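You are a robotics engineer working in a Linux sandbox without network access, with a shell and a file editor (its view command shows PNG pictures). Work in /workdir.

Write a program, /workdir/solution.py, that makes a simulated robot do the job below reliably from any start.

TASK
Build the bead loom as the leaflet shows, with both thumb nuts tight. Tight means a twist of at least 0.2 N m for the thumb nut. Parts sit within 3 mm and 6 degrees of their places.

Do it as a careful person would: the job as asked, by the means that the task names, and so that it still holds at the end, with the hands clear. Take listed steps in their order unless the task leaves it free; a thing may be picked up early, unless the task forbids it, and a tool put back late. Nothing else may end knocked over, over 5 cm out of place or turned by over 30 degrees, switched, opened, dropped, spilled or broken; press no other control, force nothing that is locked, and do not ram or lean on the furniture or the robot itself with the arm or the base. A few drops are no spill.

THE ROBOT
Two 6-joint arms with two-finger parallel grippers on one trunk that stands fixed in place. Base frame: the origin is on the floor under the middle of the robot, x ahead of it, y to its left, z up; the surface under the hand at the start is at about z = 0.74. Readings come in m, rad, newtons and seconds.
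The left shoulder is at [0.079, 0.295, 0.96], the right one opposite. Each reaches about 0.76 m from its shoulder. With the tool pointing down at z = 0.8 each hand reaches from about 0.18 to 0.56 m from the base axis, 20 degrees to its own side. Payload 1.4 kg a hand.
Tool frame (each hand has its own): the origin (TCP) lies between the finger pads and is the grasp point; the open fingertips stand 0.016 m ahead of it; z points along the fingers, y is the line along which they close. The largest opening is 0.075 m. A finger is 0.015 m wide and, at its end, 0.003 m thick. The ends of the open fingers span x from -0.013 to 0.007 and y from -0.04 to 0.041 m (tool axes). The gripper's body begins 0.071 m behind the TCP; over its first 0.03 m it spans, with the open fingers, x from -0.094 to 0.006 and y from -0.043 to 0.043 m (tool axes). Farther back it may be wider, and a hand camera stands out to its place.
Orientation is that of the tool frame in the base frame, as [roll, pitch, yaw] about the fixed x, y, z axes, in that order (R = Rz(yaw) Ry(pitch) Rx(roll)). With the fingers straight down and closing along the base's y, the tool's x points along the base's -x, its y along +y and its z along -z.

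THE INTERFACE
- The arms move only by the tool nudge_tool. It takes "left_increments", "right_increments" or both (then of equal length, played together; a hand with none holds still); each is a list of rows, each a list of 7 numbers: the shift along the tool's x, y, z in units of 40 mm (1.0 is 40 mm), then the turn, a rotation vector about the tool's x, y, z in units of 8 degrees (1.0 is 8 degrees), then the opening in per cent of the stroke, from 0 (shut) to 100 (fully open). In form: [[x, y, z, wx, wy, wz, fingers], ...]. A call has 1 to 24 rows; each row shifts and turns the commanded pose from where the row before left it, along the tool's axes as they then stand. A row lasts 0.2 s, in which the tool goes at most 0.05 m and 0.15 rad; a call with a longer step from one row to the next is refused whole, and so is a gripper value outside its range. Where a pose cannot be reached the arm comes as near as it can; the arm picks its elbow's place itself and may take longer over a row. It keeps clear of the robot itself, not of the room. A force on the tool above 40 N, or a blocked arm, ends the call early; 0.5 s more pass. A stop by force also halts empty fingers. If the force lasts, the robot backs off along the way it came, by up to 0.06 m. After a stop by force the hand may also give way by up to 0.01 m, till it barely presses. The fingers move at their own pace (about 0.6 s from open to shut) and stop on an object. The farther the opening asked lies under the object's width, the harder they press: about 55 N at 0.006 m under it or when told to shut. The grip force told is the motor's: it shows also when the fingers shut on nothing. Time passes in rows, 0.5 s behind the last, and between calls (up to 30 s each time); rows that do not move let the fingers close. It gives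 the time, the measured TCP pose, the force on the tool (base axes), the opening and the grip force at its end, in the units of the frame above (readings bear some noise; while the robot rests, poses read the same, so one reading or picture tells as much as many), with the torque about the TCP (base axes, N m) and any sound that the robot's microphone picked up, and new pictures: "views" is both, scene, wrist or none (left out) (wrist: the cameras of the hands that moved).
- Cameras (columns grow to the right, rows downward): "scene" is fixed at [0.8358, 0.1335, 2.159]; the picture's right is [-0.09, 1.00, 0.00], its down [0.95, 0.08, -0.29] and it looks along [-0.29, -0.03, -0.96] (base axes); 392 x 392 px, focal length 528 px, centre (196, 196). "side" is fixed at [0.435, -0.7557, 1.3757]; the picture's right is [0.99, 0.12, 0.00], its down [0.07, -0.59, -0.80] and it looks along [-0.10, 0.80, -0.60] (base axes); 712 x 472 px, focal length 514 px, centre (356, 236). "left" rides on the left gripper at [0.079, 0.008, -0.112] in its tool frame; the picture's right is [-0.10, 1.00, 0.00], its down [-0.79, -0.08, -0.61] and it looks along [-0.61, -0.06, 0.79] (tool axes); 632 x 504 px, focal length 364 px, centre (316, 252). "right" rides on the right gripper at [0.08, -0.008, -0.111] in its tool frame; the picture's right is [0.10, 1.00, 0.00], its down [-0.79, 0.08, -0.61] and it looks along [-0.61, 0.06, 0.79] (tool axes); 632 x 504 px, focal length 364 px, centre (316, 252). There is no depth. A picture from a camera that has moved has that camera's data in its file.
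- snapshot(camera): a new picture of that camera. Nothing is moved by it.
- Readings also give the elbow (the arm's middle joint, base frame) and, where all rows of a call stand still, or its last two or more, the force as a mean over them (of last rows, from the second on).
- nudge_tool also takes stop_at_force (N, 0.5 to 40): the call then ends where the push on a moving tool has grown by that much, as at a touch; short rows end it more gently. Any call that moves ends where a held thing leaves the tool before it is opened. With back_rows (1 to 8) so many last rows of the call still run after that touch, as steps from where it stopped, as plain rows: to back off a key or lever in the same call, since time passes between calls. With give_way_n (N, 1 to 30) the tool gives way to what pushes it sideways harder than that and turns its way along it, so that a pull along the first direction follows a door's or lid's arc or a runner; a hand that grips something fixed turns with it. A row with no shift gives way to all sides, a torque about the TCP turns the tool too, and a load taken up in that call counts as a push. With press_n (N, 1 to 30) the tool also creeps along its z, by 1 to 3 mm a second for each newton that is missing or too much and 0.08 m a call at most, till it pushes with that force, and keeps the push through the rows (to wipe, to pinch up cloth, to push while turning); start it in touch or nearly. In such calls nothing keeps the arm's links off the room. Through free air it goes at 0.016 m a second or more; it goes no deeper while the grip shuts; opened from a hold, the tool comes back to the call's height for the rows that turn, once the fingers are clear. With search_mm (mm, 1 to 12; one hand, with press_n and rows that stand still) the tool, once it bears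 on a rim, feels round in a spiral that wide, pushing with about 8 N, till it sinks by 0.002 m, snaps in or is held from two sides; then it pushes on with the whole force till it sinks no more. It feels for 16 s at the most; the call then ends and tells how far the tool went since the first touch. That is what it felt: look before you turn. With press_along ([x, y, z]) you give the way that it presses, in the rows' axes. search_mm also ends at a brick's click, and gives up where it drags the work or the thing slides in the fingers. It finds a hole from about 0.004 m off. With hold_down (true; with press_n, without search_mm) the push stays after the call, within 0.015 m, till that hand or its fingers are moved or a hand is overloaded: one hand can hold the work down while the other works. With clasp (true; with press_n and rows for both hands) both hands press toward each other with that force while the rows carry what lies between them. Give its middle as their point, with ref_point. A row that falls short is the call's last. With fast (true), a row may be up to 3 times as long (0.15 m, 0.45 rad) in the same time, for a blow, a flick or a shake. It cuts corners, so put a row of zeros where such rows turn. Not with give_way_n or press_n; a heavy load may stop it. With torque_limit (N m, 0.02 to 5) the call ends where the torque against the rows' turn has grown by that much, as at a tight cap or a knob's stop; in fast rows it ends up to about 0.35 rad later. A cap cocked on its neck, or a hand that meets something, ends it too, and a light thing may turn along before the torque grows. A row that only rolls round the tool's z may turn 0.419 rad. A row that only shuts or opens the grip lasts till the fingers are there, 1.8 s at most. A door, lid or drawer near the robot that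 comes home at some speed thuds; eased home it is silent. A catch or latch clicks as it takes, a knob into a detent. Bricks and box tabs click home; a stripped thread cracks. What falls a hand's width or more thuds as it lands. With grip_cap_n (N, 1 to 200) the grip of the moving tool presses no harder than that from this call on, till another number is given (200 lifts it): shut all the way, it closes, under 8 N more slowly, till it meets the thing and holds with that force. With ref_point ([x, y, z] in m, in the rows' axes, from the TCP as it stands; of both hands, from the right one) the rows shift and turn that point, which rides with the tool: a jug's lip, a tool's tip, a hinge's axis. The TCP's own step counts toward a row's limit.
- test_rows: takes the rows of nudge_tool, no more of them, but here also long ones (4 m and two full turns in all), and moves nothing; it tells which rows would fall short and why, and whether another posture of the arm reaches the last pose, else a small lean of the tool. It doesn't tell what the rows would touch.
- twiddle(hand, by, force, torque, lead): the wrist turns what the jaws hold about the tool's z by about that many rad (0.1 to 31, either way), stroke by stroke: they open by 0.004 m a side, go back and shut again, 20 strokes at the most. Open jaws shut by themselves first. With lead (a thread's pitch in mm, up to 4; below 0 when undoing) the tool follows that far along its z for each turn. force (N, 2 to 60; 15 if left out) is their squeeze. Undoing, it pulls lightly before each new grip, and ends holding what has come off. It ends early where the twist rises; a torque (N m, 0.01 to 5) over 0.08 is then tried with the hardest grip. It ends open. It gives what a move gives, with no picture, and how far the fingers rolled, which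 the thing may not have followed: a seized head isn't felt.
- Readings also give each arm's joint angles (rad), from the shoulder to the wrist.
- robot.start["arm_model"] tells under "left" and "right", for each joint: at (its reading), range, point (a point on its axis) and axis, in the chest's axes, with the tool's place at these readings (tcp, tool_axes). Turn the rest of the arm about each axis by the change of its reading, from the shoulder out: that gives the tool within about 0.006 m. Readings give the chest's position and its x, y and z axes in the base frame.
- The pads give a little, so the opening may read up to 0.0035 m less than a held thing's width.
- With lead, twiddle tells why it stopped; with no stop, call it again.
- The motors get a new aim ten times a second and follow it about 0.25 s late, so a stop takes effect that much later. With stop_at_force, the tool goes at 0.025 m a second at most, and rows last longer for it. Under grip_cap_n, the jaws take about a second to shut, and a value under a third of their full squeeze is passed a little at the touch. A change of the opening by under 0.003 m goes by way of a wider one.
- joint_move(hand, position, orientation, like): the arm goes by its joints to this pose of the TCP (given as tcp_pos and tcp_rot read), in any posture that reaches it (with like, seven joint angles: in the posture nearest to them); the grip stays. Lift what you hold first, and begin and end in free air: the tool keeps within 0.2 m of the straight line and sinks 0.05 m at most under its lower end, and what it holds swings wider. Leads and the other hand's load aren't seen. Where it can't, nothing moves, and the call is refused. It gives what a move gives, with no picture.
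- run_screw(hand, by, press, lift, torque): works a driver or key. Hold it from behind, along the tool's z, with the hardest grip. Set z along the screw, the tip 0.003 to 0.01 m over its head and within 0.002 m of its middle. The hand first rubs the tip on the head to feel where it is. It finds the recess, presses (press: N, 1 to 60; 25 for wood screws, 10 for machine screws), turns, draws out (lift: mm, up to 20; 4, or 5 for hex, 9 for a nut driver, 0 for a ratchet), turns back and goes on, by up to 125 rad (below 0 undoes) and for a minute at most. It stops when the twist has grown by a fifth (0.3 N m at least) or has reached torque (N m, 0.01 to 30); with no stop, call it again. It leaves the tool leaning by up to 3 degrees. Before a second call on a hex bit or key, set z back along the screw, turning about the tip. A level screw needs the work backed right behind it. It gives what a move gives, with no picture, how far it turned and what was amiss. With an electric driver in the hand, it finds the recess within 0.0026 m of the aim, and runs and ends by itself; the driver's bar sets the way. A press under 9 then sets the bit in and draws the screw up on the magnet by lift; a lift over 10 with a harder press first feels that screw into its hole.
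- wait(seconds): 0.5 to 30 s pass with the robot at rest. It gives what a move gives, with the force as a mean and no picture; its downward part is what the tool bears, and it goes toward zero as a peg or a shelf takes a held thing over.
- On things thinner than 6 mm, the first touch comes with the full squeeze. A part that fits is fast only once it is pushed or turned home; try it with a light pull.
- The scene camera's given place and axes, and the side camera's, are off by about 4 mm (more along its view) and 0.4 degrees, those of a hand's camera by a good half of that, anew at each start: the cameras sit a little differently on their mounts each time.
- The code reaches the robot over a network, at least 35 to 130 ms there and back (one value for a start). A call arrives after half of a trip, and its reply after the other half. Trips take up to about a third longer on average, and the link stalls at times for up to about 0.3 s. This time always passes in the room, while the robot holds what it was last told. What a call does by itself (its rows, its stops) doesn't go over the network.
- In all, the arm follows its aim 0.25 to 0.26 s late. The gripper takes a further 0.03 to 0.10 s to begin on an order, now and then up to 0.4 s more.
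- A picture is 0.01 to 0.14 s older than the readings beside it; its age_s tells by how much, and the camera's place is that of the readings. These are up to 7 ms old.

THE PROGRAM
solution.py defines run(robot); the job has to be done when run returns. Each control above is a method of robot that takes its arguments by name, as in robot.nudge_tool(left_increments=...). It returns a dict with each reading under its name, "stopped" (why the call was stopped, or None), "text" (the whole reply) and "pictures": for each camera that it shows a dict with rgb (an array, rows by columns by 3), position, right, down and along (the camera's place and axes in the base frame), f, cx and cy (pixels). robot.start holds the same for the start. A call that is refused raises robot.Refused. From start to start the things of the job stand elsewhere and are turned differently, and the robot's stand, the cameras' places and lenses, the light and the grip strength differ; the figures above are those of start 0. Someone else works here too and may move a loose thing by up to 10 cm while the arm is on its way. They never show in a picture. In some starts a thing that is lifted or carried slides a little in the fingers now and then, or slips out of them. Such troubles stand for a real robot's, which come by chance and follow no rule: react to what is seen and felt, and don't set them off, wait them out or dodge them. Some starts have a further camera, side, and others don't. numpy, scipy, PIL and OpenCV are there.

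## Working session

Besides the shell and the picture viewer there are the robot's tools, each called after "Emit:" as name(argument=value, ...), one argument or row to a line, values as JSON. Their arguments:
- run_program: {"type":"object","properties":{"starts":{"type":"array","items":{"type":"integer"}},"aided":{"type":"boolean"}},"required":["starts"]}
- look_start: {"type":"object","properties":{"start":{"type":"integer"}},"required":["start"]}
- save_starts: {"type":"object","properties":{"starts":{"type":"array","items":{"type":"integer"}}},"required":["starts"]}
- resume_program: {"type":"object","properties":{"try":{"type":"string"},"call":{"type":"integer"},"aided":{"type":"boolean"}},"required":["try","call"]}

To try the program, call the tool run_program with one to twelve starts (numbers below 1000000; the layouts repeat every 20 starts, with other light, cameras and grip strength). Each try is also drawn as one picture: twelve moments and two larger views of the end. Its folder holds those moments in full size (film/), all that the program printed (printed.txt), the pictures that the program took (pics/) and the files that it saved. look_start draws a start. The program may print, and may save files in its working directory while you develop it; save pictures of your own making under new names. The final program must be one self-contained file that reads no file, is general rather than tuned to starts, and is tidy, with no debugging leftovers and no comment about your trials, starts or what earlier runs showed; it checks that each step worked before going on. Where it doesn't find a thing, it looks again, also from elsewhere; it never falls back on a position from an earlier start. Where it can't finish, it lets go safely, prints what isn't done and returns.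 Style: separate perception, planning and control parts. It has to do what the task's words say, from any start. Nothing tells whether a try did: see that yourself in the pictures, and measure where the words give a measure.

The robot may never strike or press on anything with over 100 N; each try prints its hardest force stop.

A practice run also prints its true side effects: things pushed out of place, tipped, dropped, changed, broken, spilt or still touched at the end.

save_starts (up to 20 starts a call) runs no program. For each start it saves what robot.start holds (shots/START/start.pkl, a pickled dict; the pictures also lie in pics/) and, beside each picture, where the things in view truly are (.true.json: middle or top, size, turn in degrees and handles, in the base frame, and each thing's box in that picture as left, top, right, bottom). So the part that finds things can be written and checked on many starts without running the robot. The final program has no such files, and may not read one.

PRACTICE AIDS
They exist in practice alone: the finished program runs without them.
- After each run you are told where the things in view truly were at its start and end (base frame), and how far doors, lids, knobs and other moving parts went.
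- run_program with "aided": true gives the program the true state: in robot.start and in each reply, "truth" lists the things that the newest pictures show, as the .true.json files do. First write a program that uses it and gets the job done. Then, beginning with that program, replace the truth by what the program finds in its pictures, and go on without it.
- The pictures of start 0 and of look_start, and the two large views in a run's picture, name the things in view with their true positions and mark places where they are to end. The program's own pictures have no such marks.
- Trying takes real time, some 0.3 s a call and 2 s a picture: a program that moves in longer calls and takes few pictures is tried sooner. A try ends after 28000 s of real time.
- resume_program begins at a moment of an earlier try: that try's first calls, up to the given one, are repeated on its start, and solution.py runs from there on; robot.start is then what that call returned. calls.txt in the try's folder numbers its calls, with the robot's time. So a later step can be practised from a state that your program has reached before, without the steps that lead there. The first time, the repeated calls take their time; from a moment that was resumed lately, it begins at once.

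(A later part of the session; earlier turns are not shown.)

```bash
cd /workdir; cat src/p6*.py
```

```text
# ==================================================================================================
# Planning: where the parts go, how they are grasped and along which way they are carried
# ==================================================================================================

Seat = namedtuple("Seat", "kind local depth")  # a pose on the base, and the height over it of the first touch
Grasp = namedtuple("Grasp", "tool width depth cost")  # the tool's pose on the part, and the height that frees it
Plan = namedtuple("Plan", "cost hand body grasp gap key")  # gap is the room by each finger; key names the plan
Stage = namedtuple("Stage", "cost plan pose")  # a way to take a part, and a pose to put it down in
Rake = namedtuple("Rake", "cost hand body tool pull")

NUT_OPENING, NUT_LIFT, THREAD = 37.0, 19.0, 6.3
TILTS, BACK_TILTS = (0, 10, 20, 30, 38, 45, 51), (-15, -27, -35)
# Places from which the left hand surveys the table: x, y, z, heading and tilt.
LOOKOUTS = [(340, 130, 1010, -10, 15), (250, 110, 990, -25, 6), (380, 70, 980, -55, 15),
            (420, 200, 990, -20, 28), (420, 430, 995, 12, 25), (275, 440, 1000, 20, 6), (285, 390, 990, -55, 5)]
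MORE_LOOKOUTS = [(270, 500, 990, 55, 8), (440, 470, 960, 35, 25), (450, 300, 970, 0, 30), (300, 300, 970, -20, 4),
                 (440, 130, 960, -25, 30), (400, 100, 950, -45, 15), (260, 60, 950, -45, 4)]


def parking_pose(side):
    return shift(230, 500 * side, 1000) @ aim(45 * side, 6)


def lookouts(hand, places):
    return [shift(x, hand.side * y, z) @ aim(hand.side * heading, tilt) for x, y, z, heading, tilt in places]


def off_centre(tool, point):
    """A measure of how badly the camera of a tool at this pose sees a point past the fingers."""
    sight = carry(inverse(tool), point) - CAMERA_PLACE
    return np.arccos(unit(sight) @ unit(np.array([-0.3, 0, 1]))) + norm(sight) / 800


def close_views(world, point, count=3):
    """Hands and tool poses that show a point well, each from another side."""
    target, views = CAMERA_PLACE + 280 * unit(np.array([-0.35, 0, 1])), []
    angles = np.array(list(itertools.product(range(-120, 121, 20), (0, 12, 24, 36, 48))))
    tools = np.array([shift(*point) @ aim(heading, tilt) @ shift(*-target) for heading, tilt in angles])
    costs = (angles[:, 1] / 25) ** 2 + np.maximum(26 - world.clearance(tools, gripper_points(FULL_OPENING)), 0)
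    costs = np.array([costs + strain(hand, tools) for hand in world.hands.values()])
    while len(views) < count and costs.min() < 12:
        row, column = np.unravel_index(costs.argmin(), costs.shape)
        views.append((list(world.hands.values())[row], tools[column]))
        costs[:, np.abs(angles[:, 0] - angles[column, 0]) < 50] = np.inf
    return views


def seats(base_pose):
    """The places of all parts in the order of the leaflet; far cheeks come before near ones."""
    left = np.sign(base_pose[1, 0]) or 1
    far = np.sign(base_pose[0, 1]) or 1
    ends, across = (left, -left), turn(Z, np.pi / 2)

    def at(end, x, y, z):
        return shift(end * x, y, BASE_TOP + z) @ turn(Z, np.pi * (end < 0))

    return ([Seat(CHEEK, at(end, MORTISE_X, row * MORTISE_Y, 0.4), 12.5) for end in ends for row in (far, -far)]
            + [Seat(BAR, at(end, STUD_X, 0, 12.9) @ across, 22.5) for end in ends]
            + [Seat(NUT, at(end, STUD_X, 0, 22.7 + THREAD), 7.0) for end in ends]
            + [Seat(ROLLER, at(end, MORTISE_X + 21.1, 0, 34.2) @ across, 25.0) for end in ends]
            + [Seat(REED, at(end, MORTISE_X - 15, 0, 61.3) @ across, 17.0) for end in ends]
            + [Seat(kind, at(end, PEG_X, 0, 0.5), 31.5) for kind, end in zip((TEAL, RED), ends)])


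def is_seated(world, body, seat):
    """Tells whether a part is within 3 mm and 6 degrees of its seat; a nut may be anywhere on the thread."""
    kind, local = body.kind, inverse(world.base.pose @ seat.local) @ body.pose
    offset, axis = carry(local, kind.middle) - kind.middle, X if kind.axis is None else kind.axis
    offset[2] -= np.clip(offset[2], -THREAD, 0) * (kind is NUT)
    cosine = axis @ local[:3, :3] @ axis
    cosine = min(cosine if kind in (CHEEK, NUT) else abs(cosine), local[2, 2] if kind.axis is None else 1)
    return norm(offset) < 3 and cosine > np.cos(6 * DEG)


def grasp_at(point, heading, tilt, width, top, cost=0.0):
    """The fingertips reach down to this point of a part whose top is at that height."""
    tips = 8 * np.cos(tilt * DEG) + 6.5 * abs(np.sin(tilt * DEG))
    tool = shift(*point) @ turn(Z, heading * DEG) @ shift(z=tips) @ aim(0, tilt) @ shift(-0.5, 0, -8)
    return Grasp(tool, width, top - point[2], cost + ((tilt - 15) / 25) ** 2)


def fallen_grasps(stance, point, level, headings, width, top, tilts=TILTS + BACK_TILTS):
    """Grasps on a part that lies in this stance, with the fingertips at that level by one of its points."""
    grasps = [grasp_at((*carry(stance, point)[:2], level), heading, tilt, width, top)
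              for heading in headings for tilt in tilts]
    return [grasp._replace(tool=inverse(stance) @ grasp.tool, cost=2 + grasp.cost / 4) for grasp in grasps]


def rod_grasps(radius):
    return [grasp_at((x, 0, z), 0, tilt, 2 * radius, radius, abs(x) / 20 + (z > -5))
            for x in (-22, -10, 0, 10) for z in (-8, -4) for tilt in TILTS]


GRASPS = {
    BASE: [grasp_at((0, 7 * np.sin(tilt * DEG), 22), 90, tilt, 2 * PEG_X + 7, PEG_TOP) for tilt in TILTS],
    CHEEK: [grasp_at((-15, 0, 52), heading, tilt, 30, 72) for heading in (90, -90) for tilt in TILTS]
    + [grasp_at((-12, 0, 42), heading, tilt, 12, 72, 1.5) for heading in (0, 180) for tilt in TILTS]
    + [grasp for stance in STANCES[CHEEK] for grasp in fallen_grasps(stance, (-15, 0, 62), 2, (90, -90), 30, 12)],
    BAR: [grasp_at((x, 0, 2), 0, tilt, 22, BAR_HEIGHT, abs(x) / 30) for x in (-22, -14, -7, 0, 7) for tilt in TILTS],
    ROLLER: rod_grasps(11),
    REED: rod_grasps(6),
    NUT: [grasp_at((0, 0, 2.5), 0, tilt, 26, NUT_HEIGHT) for tilt in TILTS]
    + [grasp_at((x, 0, 2.5), 0, 51, 26, NUT_HEIGHT, -x / 2) for x in (-4, -7)]
    + fallen_grasps(STANCES[NUT][1], (0, 0, 8), 6, (0, 180), 26, 26)
    + fallen_grasps(STANCES[NUT][2], (0, 0, 8), 2, (0,), 26, NUT_HEIGHT, (38, 45)),
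    TEAL: [grasp_at((0, 0, 17), 0, tilt, 34, 36) for tilt in TILTS]
    + [grasp_at((x, 0, 20), 0, 57, 34, 36, -x / 2) for x in (0, -5, -9)]
    + fallen_grasps(STANCES[TEAL][1], (0, 0, 20), 9, (0, 180), 34, 34),
}
GRASPS[RED] = GRASPS[TEAL]


def symmetries(kind):
    """The turns that leave a part looking the same, and what each costs in a grasp."""
    count = 1 if kind is CHEEK else 24 if kind.axis is Z else 2
    rolls = (0, 15, -15, 30, -30, 45, -45) if kind.axis is X else (0,)
    flips = [SAME, shift(*2 * kind.middle) @ turn(X, np.pi)] if kind in (TEAL, RED) else [SAME]
    choices = list(itertools.product(flips, range(count), rolls))
    turns = np.array([flip @ turn(Z, 2 * np.pi * k / count) @ turn(X, roll * DEG) for flip, k, roll in choices])
    return turns, np.array([(roll / 20) ** 2 for _, _, roll in choices])


def upward(tool):
    """The steepest direction in which open fingers leave a part without brushing it."""
    return unit(Z - tool[:3, 1] * tool[2, 1])


def gripper_points(opening):
    """Points on the fingers, the palm and the camera, in the tool's frame."""
    points = []
    for z in (16, 12, 8, 3, -2, -8, -15, -22, -30, -38, -46, -54, -62):
        low, thick = (np.interp(-z, -FINGER[:, 0], column) for column in FINGER.T[1:])
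        for x in np.linspace(low, FINGER_BACK, 3 + int(-low / 9)):
            points += [(x, side * (opening / 2 + y), z) for side in (1, -1) for y in (0, thick)]
    points += itertools.product(*(np.linspace(*span, count) for span, count in zip(PALM, (7, 7, 2))))
    points += [(x, y, z) for x, z in CAMERA_OUTLINE for y in np.linspace(-28, 28, 6)]
    return np.array(points, float)


def crowding(gaps):
    return np.where(gaps > 1, (np.maximum(9 - gaps, 0) / 3) ** 2, np.inf)


def strain(hand, tools):
    """How awkward each tool pose is for the arm; infinite where it is out of reach."""
    q = hand.parent.true_angles(tools) - hand.parent.terms[:6]
    margin = np.minimum(q - JOINT_LOW, JOINT_HIGH - q).min(-1)
    bend = q[..., 2] - np.arctan2(FOREARM[1], FOREARM[0])
    cost = (np.maximum(0.9 - bend, 0) / 0.3) ** 2 + (np.maximum(0.6 - bend, 0) / 0.12) ** 2
    cost += (np.maximum(0.4 - margin, 0) / 0.15) ** 2 + 0.1 * q[..., 5] ** 2 + 2 * (q[..., 4] - np.pi / 2) ** 2
    return np.where((margin > 0.08) & (bend > 0.22), cost, np.inf)


def pose_costs(hand, tools, rise):
    return (strain(hand, tools) + strain(hand, shift(z=rise) @ tools)) / 2


def grasp_costs(world, kind, poses, tool, opening, rise, without):
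    """For each hand, and each of these poses of a part, the cost of having the tool at that pose on it."""
    tools, target = poses @ tool, carry(inverse(tool), kind.middle)
    reach = np.array([pose_costs(hand, tools, rise) for hand in world.hands.values()])
    usable = np.isfinite(reach).any(0)
    if usable.any():
        hidden = world.clearance(tools[usable], np.linspace(CAMERA_PLACE, target, 24)[:-3], without) < 0
        reach[:, usable] += crowding(world.clearance(tools[usable], gripper_points(opening), without)) + 1.5 * hidden
    return reach


def cheapest(plans):
    return min((plan for plan in plans if plan.cost < np.inf), key=lambda plan: plan.cost, default=None)


def pick_plans(world, body):
    """For each hand and grasp, the best way to take a part where it is.

    Where the fingers find no room, their tips may wedge in between the part and what it lies against.
    """
    turns, extra = symmetries(body.kind)
    plans, without = {}, [body] * (body.kind is not BASE)
    for gap, penalty in ((8, 0), (5, 1.5), (2.5, 6), (-2, 15)):
        if gap < 5 and any(plan.cost < penalty for plan in plans.values()):
            break
        for index, grasp in enumerate(GRASPS[body.kind]):
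            opening, rise = grasp.width + 2 * gap, grasp.depth + 22
            costs = grasp_costs(world, body.kind, body.pose @ turns, grasp.tool, opening, rise, without)
            for hand, row in zip(world.hands.values(), costs + extra + penalty + grasp.cost):
                if row.min() < plans.get((hand, index), (np.inf,))[0]:
                    turned = grasp._replace(tool=turns[row.argmin()] @ grasp.tool)
                    plans[hand, index] = Plan(row.min(), hand, body, turned, max(gap, 2.5), (body, hand, index))
    return plans


def place_costs(world, seat, without):
    """For each hand and grasp, the cost of putting a part into a seat."""
    turns, extra = symmetries(seat.kind)
    poses, result = world.base.pose @ seat.local @ turns, {}
    for index, grasp in enumerate(GRASPS[seat.kind]):
        costs = grasp_costs(world, seat.kind, poses, grasp.tool, grasp.width + 6, seat.depth + 20, without)
        result.update({(hand, index): row.min() for hand, row in zip(world.hands.values(), costs + 2 * extra)})
    return result


def choose_pick(world, bodies, open_seats, setbacks):
    """Shares like parts out among their seats. Returns the part for the first seat, and its plan or None.

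    setbacks holds an extra cost for the plans that have been tried.
    """
    picks = [pick_plans(world, body) for body in bodies]
    table = [[cheapest(plan._replace(cost=plan.cost + places[key] + setbacks[plan.key]) for key, plan in plans.items())
              for plans in picks] for places in (place_costs(world, seat, bodies) for seat in open_seats)]
    costs = np.array([[min(plan.cost, 60) if plan else 60 for plan in row] for row in table])
    chosen = linear_sum_assignment(costs * np.linspace(1.05, 1, len(costs))[:, None])[1][0]
    return bodies[chosen], table[0][chosen] if costs[0, chosen] < 60 else None


def choose_place(world, body, seat):
    """The best of the like poses on the base for a part in a hand, or None."""
    hand, (turns, extra) = body.parent, symmetries(body.kind)
    tools = world.base.pose @ seat.local @ turns @ inverse(body.local)
    costs = pose_costs(hand, tools, seat.depth + 20) + 4 * tools[:, 2, 1] ** 2 / 0.1
    gaps = world.clearance(tools, gripper_points(hand.width + 6), [body])
    costs += crowding(np.where(gaps > -3, np.maximum(gaps, 1.1), gaps))
    sight = np.linspace(CAMERA_PLACE, carry(body.local, body.kind.middle), 24)[:-3]
    costs += 1.5 * (world.clearance(tools, sight, [body]) < 0)
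    return seat.local @ turns[costs.argmin()] if np.isfinite(costs.min()) else None


def free_spots(world, body, count=4):
    """Places on the table, well apart and in easy reach, with room to put a part down."""
    spots = np.mgrid[300:561:20, -460:461:20, TABLE:TABLE + 1].reshape(3, -1).T
    ring = np.array([(*point, 6) for radius in (10, 30, 50, 70, 90) for point in circle(radius, radius // 3)])
    poses = np.array([shift(*spot) for spot in spots])
    room = sum(world.clearance(poses, ring[norm(ring[:, :2]) < radius], [body]) > 8 for radius in (35, 55, 75, 95))
    merits = 100 * room - np.abs(spots[:, 0] - 430) - np.abs(np.abs(spots[:, 1]) - 150) / 4
    merits, chosen = merits * (world.overhang(spots) < -body.kind.radius / 2 - 15), []
    while len(chosen) < count and merits.max() > body.kind.radius * 2:
        chosen.append(spots[merits.argmax()])
        merits[norm(spots - chosen[-1]) < 130] = 0
    return chosen


def choose_stage(world, body, plans, seat):
    """The best of these ways to hold a part for laying it down so that it can be taken to a seat, or None."""
    kind, (turns, extra), hands = body.kind, symmetries(body.kind), list(world.hands.values())
    poses = np.array([shift(*spot) @ turn(Z, heading * DEG) @ stance @ turns for spot in free_spots(world, body)
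                      for stance in STANCES[kind]
                      for heading in range(0, 360, 360 if kind.axis is Z and stance[2, 2] ** 2 > 0.5 else 30)])
    if not len(poses):
        return None

    def costs(grasp):
        found = grasp_costs(world, kind, poses.reshape(-1, 4, 4), grasp.tool, grasp.width + 12, 30, [body])
        return dict(zip(hands, found.reshape(2, *poses.shape[:2]) + extra))

    places, stages = place_costs(world, seat, [body]) if seat else {}, []
    onward = np.full(len(poses), np.inf if seat else 0)
    for index, grasp in enumerate(GRASPS[kind]):
        if any(places.get((hand, index), np.inf) < np.inf for hand in hands):
            for hand, table in costs(grasp).items():
                onward = np.minimum(onward, table.min(1) + grasp.cost + places[hand, index])
    for plan in sorted(plans, key=lambda plan: plan.cost)[:20]:
        table = plan.cost + costs(plan.grasp)[plan.hand] + onward[:, None]
        stages.append(Stage(table.min(), plan, poses.reshape(-1, 4, 4)[table.argmin()]))
    return cheapest(stages)


def remoteness(base_pose):
    """How far the farthest cheek's place is from the shoulder nearer to it."""
    towers = carry(base_pose, [(110 * end, MORTISE_Y * row, 0) for end in (1, -1) for row in (1, -1)])
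    return np.min([norm((towers - shoulder(side))[:, :2]) for side in (1, -1)], axis=0).max()


def choose_drag(world):
    """A grasp on the pegs, and a pose in better reach to which the base can slide, or None."""
    base, without = world.base, [world.base] + world.held(world.base)
    outline = base.kind.shape.edges[:, 0]
    outline, goals = outline[outline[:, 2] == 0][::3] + 6 * Z, []
    for x, y, angle in itertools.product(range(-160, 1, 20), range(-100, 101, 20), range(-90, 91, 10)):
        goal = shift(x, y) @ base.pose @ turn(Z, angle * DEG)
        cost = max(remoteness(goal), 540) + 50 * goal[0, 0] ** 2 + 0.1 * separation(base.pose, goal, 100)
        if remoteness(goal) < remoteness(base.pose) - 15 and world.overhang(carry(goal, outline)).max() < 25:
            goals.append((cost, goal))
    plans = pick_plans(world, base).values()
    for _, goal in sorted(goals, key=lambda item: item[0]):
        path = np.array(between(base.pose, goal, 8))
        if world.clearance(path[-1:], outline, without)[0] > 12 and world.clearance(path, outline, without).min() > 10:
            plan = cheapest(plan._replace(cost=plan.cost + strain(plan.hand, path @ plan.grasp.tool).max()) for plan in plans)
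            if plan:
                return plan, goal
    return None


def choose_rake(world, body):
    """The best way for shut fingers to reach over a low part's far edge and draw it nearer, or None."""
    corners, points, rakes = carry(body.pose, body.kind.hull), gripper_points(0), []
    sides, top = ConvexHull(corners[:, :2]).equations, corners[:, 2].max()
    leans = list(itertools.product(range(20, 56, 5), (0, 45, -45, 70, -70, 90, -90)))
    ends = (0,) if body.kind.axis is Z else (-30, 30)
    for hand, end, veer in itertools.product(world.hands.values(), ends, (0, 15, -15, 30, -30)):
        spot = carry(body.pose, body.kind.middle + end * X)
        x, y, _ = spot - shoulder(hand.side)
        heading = turn(Z, np.arctan2(y, x) + veer * DEG)
        way = heading[:3, 0]
        edge = np.min(-(sides @ [*spot[:2], 1]) / np.maximum(sides[:, :2] @ way[:2], 1e-6))
        tip, tools = np.r_[spot[:2], top - 7] + (edge + 6) * way, []
        for lean, roll in leans:
            tool = heading @ turn(Y, -lean * DEG) @ turn(Z, roll * DEG) @ DOWN
            tools.append(shift(*tip - min(carry(tool, points[points[:, 2] > 15]), key=lambda point: point[2])) @ tool)
        tools = np.array(tools)
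        costs = pose_costs(hand, tools, 22) + (veer / 30) ** 2 + (np.array(leans)[:, 0] / 30) ** 2
        costs += crowding(world.clearance(tools, points, [body]))
        for length in (25, 45, 65):
            moved = shift(*-length * way)
            if world.clearance(moved[None], corners + 3 * Z, [body])[0] < 4 or world.overhang(carry(moved, spot)) > 10:
                break
            costs += crowding(world.clearance(moved @ tools, points, [body])) / 2
            rakes.append(Rake(costs.min() - length / 10, hand, body, tools[costs.argmin()], -length * way))
    return cheapest(rakes)


def nut_tool(axis, heading, tilt):
    """The tool's pose on a nut that is anywhere on the thread over this seat."""
    return axis @ grasp_at((0, 0, 4.5), heading, tilt, 26, NUT_HEIGHT).tool


def choose_strokes(world, nut, axis):
    """The hand, the tilt and the run of headings for the best clockwise stroke on a nut, or None.

    The fingers are shut during a stroke, open at its ends, and lifted on their way back.
    """
    headings, strokes = np.arange(540, -1, -5), []
    for tilt in (0, 10, 15, 20, 25, 30, 35):
        tools = np.array([nut_tool(axis, heading, tilt) for heading in headings])
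        shut, wide, lifted = (world.clearance(shift(z=lift) @ tools, gripper_points(opening), [nut])
                              for opening, lift in ((26, 0), (NUT_OPENING, 0), (NUT_OPENING, NUT_LIFT)))
        for hand in world.hands.values():
            costs = pose_costs(hand, tools, NUT_LIFT + 5)
            usable = (shut > 3.5) & (lifted > 6) & (costs < 4)
            for first, last in itertools.combinations(np.flatnonzero(usable & (wide > 4.5)), 2):
                run = slice(first, last + 1)
                if 8 < last - first < 37 and usable[run].all():
                    room = min(shut[run].min(), wide[first], wide[last], 7)
                    strokes.append((min(last - first, 32) - 4 * costs[run].mean() + 3 * room, hand, tilt, headings[run]))
    return max(strokes, key=lambda stroke: stroke[0])[1:] if strokes else None


def eased(count):
    """Fractions of a way, one a row, that start and end slowly."""
    fractions = np.arange(1, count + 1) / count
    return fractions - 0.11 * np.sin(2 * np.pi * fractions)


def within_reach(hand, tool):
    """The pose, drawn toward the shoulder as far as the arm needs."""
    inward = unit((shoulder(hand.side) - tool[:3, 3]) * [1, 1, 0])
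    tools = np.array([shift(*inward * step) @ tool for step in np.arange(0, 200, 2)])
    return tools[np.isfinite(strain(hand, tools)).argmax()]


def between(first, last, count):
    """Poses along the straight way from one pose to another, the first left out."""
    twist = to_twist(inverse(first) @ last)
    return [first @ from_twist(twist * k / count) for k in range(1, count + 1)]


def route(world, hand, goal):
    """Joint readings, one set a row, that lead up, across at the lowest safe height and down to the goal."""
    held = world.held(hand)
    points = np.vstack([gripper_points(hand.width)] + [carry(body.local, body.kind.hull) for body in held])
    best = None
    for height in np.arange(55, 260, 25):
        tops = [shift(z=max(0, TABLE + height - carry(pose, points)[:, 2].min())) @ pose for pose in (hand.pose, goal)]
        up, down = ([hand.readings_at(within_reach(hand, pose))
                     for pose in [end] + between(end, top, int(np.ceil((top - end)[2, 3] / 25)))]
                    for end, top in zip((hand.pose, goal), tops))
        across = up[-1] + (down[-1] - up[-1]) * eased(1 + int(np.abs(down[-1] - up[-1]).max() / 0.075))[:, None]
        tools = np.array([hand.pose_at(q) for q in [up[-1], *across]])
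        gap = world.clearance(tools, points, held).min()
        if best is None or gap > best[0] + 3:
            best = gap, np.array([*up[1:], *across, *down[-2::-1]])
        if gap >= 25:
            break
    return best[1]
```

```bash
cd /workdir; cat src/p0*.py src/p1*.py
```

```text
"""Builds the bead loom of the leaflet with two soft arms, guided by their hand cameras.

Lengths are in millimetres and angles in radians, unless degrees are named. A pose is a 4 x 4
matrix; a twist is a shift followed by a rotation vector.
"""
import itertools
from collections import Counter, namedtuple
from contextlib import suppress
from dataclasses import dataclass

import cv2
import numpy as np
from scipy.linalg import block_diag
from scipy.optimize import linear_sum_assignment
from scipy.spatial import ConvexHull
from scipy.spatial.transform import Rotation

# ==================================================================================================
# Geometry and kinematics
# ==================================================================================================

DEG = np.pi / 180
X, Y, Z = np.eye(3)
SAME = np.eye(4)
DOWN = np.diag([-1.0, 1, -1, 1])
TABLE = 740.0
SIDES = {"left": 1, "right": -1}
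JOINT_LOW = np.array([-2.583, -1.535, 0.035, -1.535, 0.035, -2.059])
JOINT_HIGH = np.array([3.019, 2.059, 3.054, 1.535, 3.106, 2.059])
UPPER_ARM, FOREARM, WRIST, FLANGE = 264.0, (245.0, 60.0), 74.0, np.array([44.0, 0, 166.3])
FULL_OPENING = 75.0


def pose_of(rotation, position):
    pose = np.eye(4)
    pose[:3, :3], pose[:3, 3] = rotation, position
    return pose


def shift(x=0.0, y=0.0, z=0.0):
    return pose_of(np.eye(3), (x, y, z))


def turn(axis, angle):
    return pose_of(cv2.Rodrigues(axis * float(angle))[0], 0)


def inverse(pose):
    return pose_of(pose[:3, :3].T, -pose[:3, 3] @ pose[:3, :3])


def from_twist(twist):
    return pose_of(cv2.Rodrigues(np.array(twist[3:], float))[0], twist[:3])


def level_axes(pose):
    """The axes of the robot's base, as seen from a pose."""
    return pose_of(pose[:3, :3].T, 0)


def levelled(pose):
    """The nearest pose that lies flat on the table."""
    return shift(*pose[:2, 3], TABLE) @ turn(Z, np.arctan2(pose[1, 0], pose[0, 0]))


def to_twist(pose):
    return np.r_[pose[:3, 3], Rotation.from_matrix(pose[:3, :3]).as_rotvec()]


def separation(first, last, radius):
    """How far a point within this radius moves, at most, from one pose to the other."""
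    twist = to_twist(inverse(first) @ last)
    return norm(twist[:3]) + radius * norm(twist[3:])


def adjoint(pose):
    """The matrix that expresses a twist of the pose's own frame in the outer frame."""
    rotation, (x, y, z) = pose[:3, :3], pose[:3, 3]
    result = np.zeros((6, 6))
    result[:3, :3] = result[3:, 3:] = rotation
    result[:3, 3:] = np.array([[0, -z, y], [z, 0, -x], [-y, x, 0]]) @ rotation
    return result


def carry(pose, points):
    return np.asarray(points, float) @ pose[:3, :3].T + pose[:3, 3]


def norm(vectors):
    return np.linalg.norm(vectors, axis=-1)


def unit(vectors):
    return vectors / np.maximum(norm(vectors), 1e-9)[..., None]


def spread(*sigmas):
    """The covariance of a twist with these deviations, in millimetres and degrees."""
    return np.diag((np.array(sigmas) * [1, 1, 1, DEG, DEG, DEG]) ** 2)


def aim(heading, tilt):
    """The tool pointing down, with its camera behind it and its tips tilted ahead (degrees)."""
    return turn(Z, heading * DEG) @ turn(Y, -tilt * DEG) @ DOWN


def shoulder(side):
    return np.array([60.0, 300.0 * side, 960.0])


def link_poses(side, q):
    """The frames of the six links and of the tool."""
    steps = [shift(*shoulder(side)) @ turn(Z, -side * q[0]),
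             shift(20) @ turn(Y, q[1]),
             shift(z=UPPER_ARM) @ turn(Y, q[2] - np.pi / 2),
             shift(FOREARM[0], 0, FOREARM[1]) @ turn(Y, q[3] - np.pi / 2),
             shift(z=-WRIST) @ turn(X, side * (q[4] - np.pi / 2)),
             turn(Z, side * q[5]),
             DOWN @ shift(*FLANGE)]
    return list(itertools.accumulate(steps, np.matmul))


def tool_pose(side, q):
    return link_poses(side, q)[-1]


def joint_twists(side, links):
    """One column a joint: the twist of the tool about the base origin for a unit turn."""
    axes = [-side * Z, Y, Y, Y, side * X, side * Z]
    return np.array([adjoint(link)[:, 3:] @ axis for link, axis in zip(links, axes)]).T


def joint_angles(side, tools):
    """The joint angles for one tool pose or a stack of them; NaN where the arm is too short."""
    rotation = tools[..., :3, :3]
    wrist = tools[..., :3, 3] - rotation @ FLANGE - shoulder(side)
    swing = np.arctan2(wrist[..., 1], wrist[..., 0])
    cos, sin = np.cos(swing)[..., None], np.sin(swing)[..., None]
    x, y, z = np.moveaxis(rotation @ DOWN[:3, :3], -2, 0)
    x, y = cos * x + sin * y, cos * y - sin * x
    pitch = np.arctan2(x[..., 2], z[..., 2])
    lean = np.arcsin(np.clip(-y[..., 2], -1, 1))
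    roll = np.arctan2(y[..., 0], y[..., 1])
    out = norm(wrist[..., :2]) - 20 + WRIST * np.sin(pitch)
    up = wrist[..., 2] + WRIST * np.cos(pitch)
    forearm = np.hypot(*FOREARM)
    bend = (out ** 2 + up ** 2 - UPPER_ARM ** 2 - forearm ** 2) / (2 * UPPER_ARM * forearm)
    bend = np.arccos(np.where(np.abs(bend) <= 1, bend, np.nan))
    lift = np.arctan2(out, up) - np.arctan2(forearm * np.sin(bend), UPPER_ARM + forearm * np.cos(bend))
    elbow = bend + np.arctan2(FOREARM[1], FOREARM[0])
    return np.stack([-side * swing, lift, elbow, pitch + np.pi - lift - elbow,
                     np.pi / 2 + side * lean, side * roll], axis=-1)


# ==================================================================================================
# Shapes of the parts and of the gripper
# ==================================================================================================

class Shape:
    """A model made of edge samples, of rods with view-dependent outlines and of convex solids."""

    def __init__(self, step=3.0, margin=-0.4):
        self.step, self.margin = step, margin
        self.edges = np.zeros((0, 4, 3))  # point, tangent and the normals of both faces
        self.rods = np.zeros((0, 7))      # point on the axis, axis and radius
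        self.corners, self.planes = [], []

    def fractions(self, length, least=0):
        count = max(least, int(length / self.step + 0.3))
        return (np.arange(count) + 0.5) / max(count, 1)

    def edge(self, start, end, normal, other_normal):
        start, line = np.array(start, float), np.subtract(end, start)
        new = [[start + line * f, unit(line), normal, other_normal] for f in self.fractions(norm(line))]
        self.edges = np.concatenate([self.edges, np.reshape(new, (-1, 4, 3))])

    def solid(self, corners):
        planes = np.unique(ConvexHull(corners).equations.round(4), axis=0)
        self.corners.append(np.array(corners, float))
        self.planes.append(planes - [0, 0, 0, self.margin])

    def block(self, *spans, frame=SAME):
        self.solid(carry(frame, list(itertools.product(*spans))))

    def prism(self, outline, levels, frame=SAME):
        """The edges of an anticlockwise outline drawn from one level to another, or only on top."""
        outline = np.array(outline, float)
        sides = unit(np.roll(outline, -1, 0) - outline)
        normals = np.c_[sides[:, 1], -sides[:, 0], 0 * sides[:, 0]] @ frame[:3, :3].T
        rings = [carry(frame, np.c_[outline, np.full(len(outline), level)]) for level in levels]
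        for i, normal in enumerate(normals):
            for ring, way in zip(rings[::-1], (1, -1)):
                self.edge(ring[i], ring[(i + 1) % len(ring)], normal, way * frame[:3, 2])
            self.edge(rings[0][i], rings[-1][i], normals[i - 1], normal)

    def box(self, xs, ys, zs):
        self.prism(rectangle(xs, ys), zs)
        self.block(xs, ys, zs)

    def lathe(self, profile, rings, frame=SAME):
        """A (radius, height) profile turned about z, with edges at the listed profile points."""
        profile, axis = np.array(profile, float), frame[:3, 2]
        sides = np.diff(profile, axis=0)
        normals = unit(np.c_[sides[:, 1], -sides[:, 0]])
        for i in rings:
            for angle in 2 * np.pi * self.fractions(2 * np.pi * profile[i, 0], 10):
                plane = np.array([frame[:3, :2] @ [np.cos(angle), np.sin(angle)], axis])
                new = [frame[:3, 3] + profile[i] @ plane, np.cross(axis, plane[0]), *normals[i - 1:i + 1] @ plane]
                self.edges = np.concatenate([self.edges, [new]])
        for (radius, low), (flare, length) in zip(profile, sides):
            if flare == 0 and length > 0:
                new = [np.r_[carry(frame, Z * (low + length * f)), axis, radius] for f in self.fractions(length)]
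                self.rods = np.concatenate([self.rods, np.reshape(new, (-1, 7))])
                self.solid(carry(frame, [(*p, z) for p in circle(radius, 12) for z in (low, low + length)]))

    def join(self, other, frame):
        edges = other.edges @ frame[:3, :3].T
        edges[:, 0] += frame[:3, 3]
        rods = np.c_[carry(frame, other.rods[:, :3]), other.rods[:, 3:6] @ frame[:3, :3].T, other.rods[:, 6]]
        self.edges, self.rods = np.concatenate([self.edges, edges]), np.concatenate([self.rods, rods])
        self.corners += [carry(frame, corners) for corners in other.corners]
        self.planes += [planes @ inverse(frame) for planes in other.planes]

    def seen_from(self, eye):
        """Points, tangents and outward directions (zero off the outline) of the edges facing the eye."""
        points, tangents, first, second = self.edges.transpose(1, 0, 2)
        sight = unit(eye - points)
        facing = np.array([(sight * first).sum(1), (sight * second).sum(1)])
        outward, shown = (first + second) * (facing.min(0) < 0)[:, None], facing.max(0) > 0.03
        centres, axes, radii = self.rods[:, :3], self.rods[:, 3:6], self.rods[:, 6:]
        sight = eye - centres
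        sight -= axes * (sight * axes).sum(1)[:, None]
        near = np.minimum(radii / np.maximum(norm(sight), 1e-6)[:, None], 1)
        flanks = [unit(sight) * near + way * np.cross(axes, unit(sight)) * np.sqrt(1 - near ** 2) for way in (1, -1)]
        return (np.vstack([points[shown]] + [centres + radii * flank for flank in flanks]),
                np.vstack([tangents[shown], axes, axes]), np.vstack([outward[shown]] + flanks))


def rectangle(xs, ys):
    return [(xs[0], ys[0]), (xs[1], ys[0]), (xs[1], ys[1]), (xs[0], ys[1])]


def circle(radius, count):
    return [(radius * np.cos(a), radius * np.sin(a)) for a in np.arange(count) * 2 * np.pi / count]


def about(middle, half):
    return middle - half, middle + half


ALONG_X = turn(Y, np.pi / 2)
MORTISE_X, MORTISE_Y, STUD_X, PEG_X = 125.1, 45.0, 82.0, 24.0
BASE_TOP, STUD_TOP, PEG_TOP = 16.4, 51.2, 47.6
TAIL, TENON, BAR_HEIGHT, NUT_HEIGHT = 12.0, 13.0, 9.3, 13.4


def base_shape():
    shape = Shape(4.0)
    shape.box(about(0, 175), about(0, 63.85), (0, BASE_TOP))
    shape.step = 2.5
    for end in (1, -1):
        for row in (1, -1):
            shape.prism(rectangle(about(end * MORTISE_X, 20.45), about(row * MORTISE_Y, 6.4))[::-1], [BASE_TOP])
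        shape.lathe([(2.9, BASE_TOP), (2.9, STUD_TOP - 1), (1.9, STUD_TOP), (0, STUD_TOP)], [2], shift(end * STUD_X))
        shape.lathe([(3.4, BASE_TOP), (3.4, PEG_TOP - 1.5), (1.9, PEG_TOP), (0, PEG_TOP)], [2], shift(end * PEG_X))
    return shape


def cheek_shape():
    """The origin lies on the shoulder over the middle of the tenon; the tail points along -x."""
    def notch(middle, half, floor, top):
        return [(middle + half + 2, top), (middle + half, top - 2), (middle + half, floor),
                (middle - half, floor), (middle - half, top - 2), (middle - half - 2, top)]

    shape = Shape(2.5)
    outline = [(-57.9, 0), (-20, 0), (-20, -TENON), (20, -TENON), (20, 0), (39.9, 0), (39.9, 47.85),
               *notch(21.1, 4.3, 29.9, 47.85), (-0.1, 47.85), (-0.1, 71.9), *notch(-15, 3.3, 58, 71.9),
               (-29.9, 71.9), (-29.9, 11.8), (-57.9, 11.8)]
    shape.prism(outline, about(0, 5.9), turn(X, np.pi / 2))
    for xs, zs in [((-58, 40), (0, 12)), ((-20, 20), (-TENON, 12)), ((-30, 40), (0, 30)), ((-30, 0), (0, 58)),
                   ((-30, -18.3), (0, 72)), ((-11.7, 0), (0, 72)), ((-30, 16.8), (0, 48)), ((25.4, 40), (0, 48))]:
        shape.block(xs, about(0, 5.9), zs)
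    return shape


def stand_shape():
    shape = Shape()
    shape.box(about(0, 39.9), about(0, 44.9), (0, 15.1))
    return shape


def rest_shape():
    shape = Shape(4.0)
    shape.box(about(0, 41.15), about(0, 47.9), (0, 4.2))
    for end in (1, -1):
        shape.box(about(end * 45.1, 4), about(0, 47.9), (0, 22.2))
    return shape


def roller_shape():
    shape = Shape()
    half = [(11, 37.3), (3.8, 37.3), (3.8, 52.7), (9.8, 52.7), (9.8, 62.1), (0, 62.1)]
    shape.lathe([(r, -z) for r, z in half[::-1]] + half, [1, 2, 5, 6, 9, 10], ALONG_X)
    return shape


def reed_shape():
    shape = Shape(2.5)
    half = [(5.95, 35.3), (6, 35.3), (6, 37.3), (3, 37.3), (3, 55), (0, 55)]
    shape.lathe([(r, -z) for r, z in half[::-1]] + half, [1, 3, 4, 7, 8, 10], ALONG_X)
    return shape


def bar_shape():
    shape = Shape(2.5)
    shape.box(about(0, 50.9), about(0, 10.95), (0, BAR_HEIGHT))
    shape.lathe([(10, BAR_HEIGHT), (3.4, BAR_HEIGHT), (3.4, 0)], [1])
    return shape


def nut_shape():
    shape = Shape(1.8)
    shape.lathe([(0, 0), (7, 0), (7, 4.2), (12.9, 4.2), (12.9, NUT_HEIGHT), (3.3, NUT_HEIGHT), (3.3, 0)], [3, 4, 5])
    return shape


def spool_shape():
    shape = Shape(2.0)
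    shape.lathe([(0, 0), (16.95, 0), (16.95, 2.6), (16.2, 2.6), (16.2, 32.8), (16.95, 32.8), (16.95, 35.4),
                 (4, 35.4), (4, 0)], [1, 5, 6, 7])
    return shape


LEAFLET_BOARD = shift(z=13) @ turn(Y, -60 * DEG)


def leaflet_shape():
    """The origin lies on the table under the middle of the lower edge; the board leans toward +x."""
    shape = Shape(10.0)
    shape.prism(rectangle((0, 297), about(0, 209)), [0], LEAFLET_BOARD)
    for low in np.arange(-13, 297, 31):
        shape.block((low, low + 31), about(0, 210), (-6, 0), frame=LEAFLET_BOARD)
    return shape


def trunk_shape():
    """The slab that carries the arms and their shoulders, with room to spare."""
    shape = Shape()
    shape.block((-200, 178), about(0, 425), (TABLE, 868))
    for side in (1, -1):
        shape.block((0, 152), about(300 * side, 90), (868, 1050))
    return shape


# Sections of a finger along the tool's z: z, its lowest x and its thickness.
FINGER = np.array([(16, -6, 3), (0, -19.5, 5.2), (-10, -28.5, 7.5), (-21, -38.5, 11.5), (-52, -67, 25), (-70, -83, 27)])
FINGER_BACK = 7.0
PALM = ((-96, 10), about(0, 52), (-120, -60))
CAMERA_OUTLINE = [(97, -98), (111, -116), (77, -142), (45, -140), (15, -140), (15, -112), (45, -112), (72, -108)]
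CAMERA_PLACE = np.array([79.5, 0, -111.4])


def finger_shape(side):
    """A finger with its pad in the plane y = 0, a little enlarged, as something that hides others."""
    shape = Shape(margin=1.5)
    for pair in zip(FINGER, FINGER[1:]):
        shape.solid([(x, side * y, z) for z, low, thick in pair for x in (low, FINGER_BACK) for y in (0, thick)])
    return shape


def palm_shape():
    shape = Shape(margin=1.5)
    shape.block(*PALM)
    return shape


def open_jaws_shape():
    """The outline of the open fingertips as the hand's camera sees it."""
    shape = Shape(1.5)
    outline = [(-27.5, 1.0, -8), (-11, 0.3, 8.5), (-5.5, 0.3, 14.5), (6.5, 0.3, 14.5), (6.5, 2.7, 14.3),
               (6, 5.2, 0), (6, 7.5, -10), (6, 11.5, -21)]
    for side in (1, -1):
        points = (np.array(outline) + [0, FULL_OPENING / 2, 0]) * [1, side, 1]
        for start, end in zip(points, points[1:]):
            shape.edge(start, end, X, X)
    return shape
```

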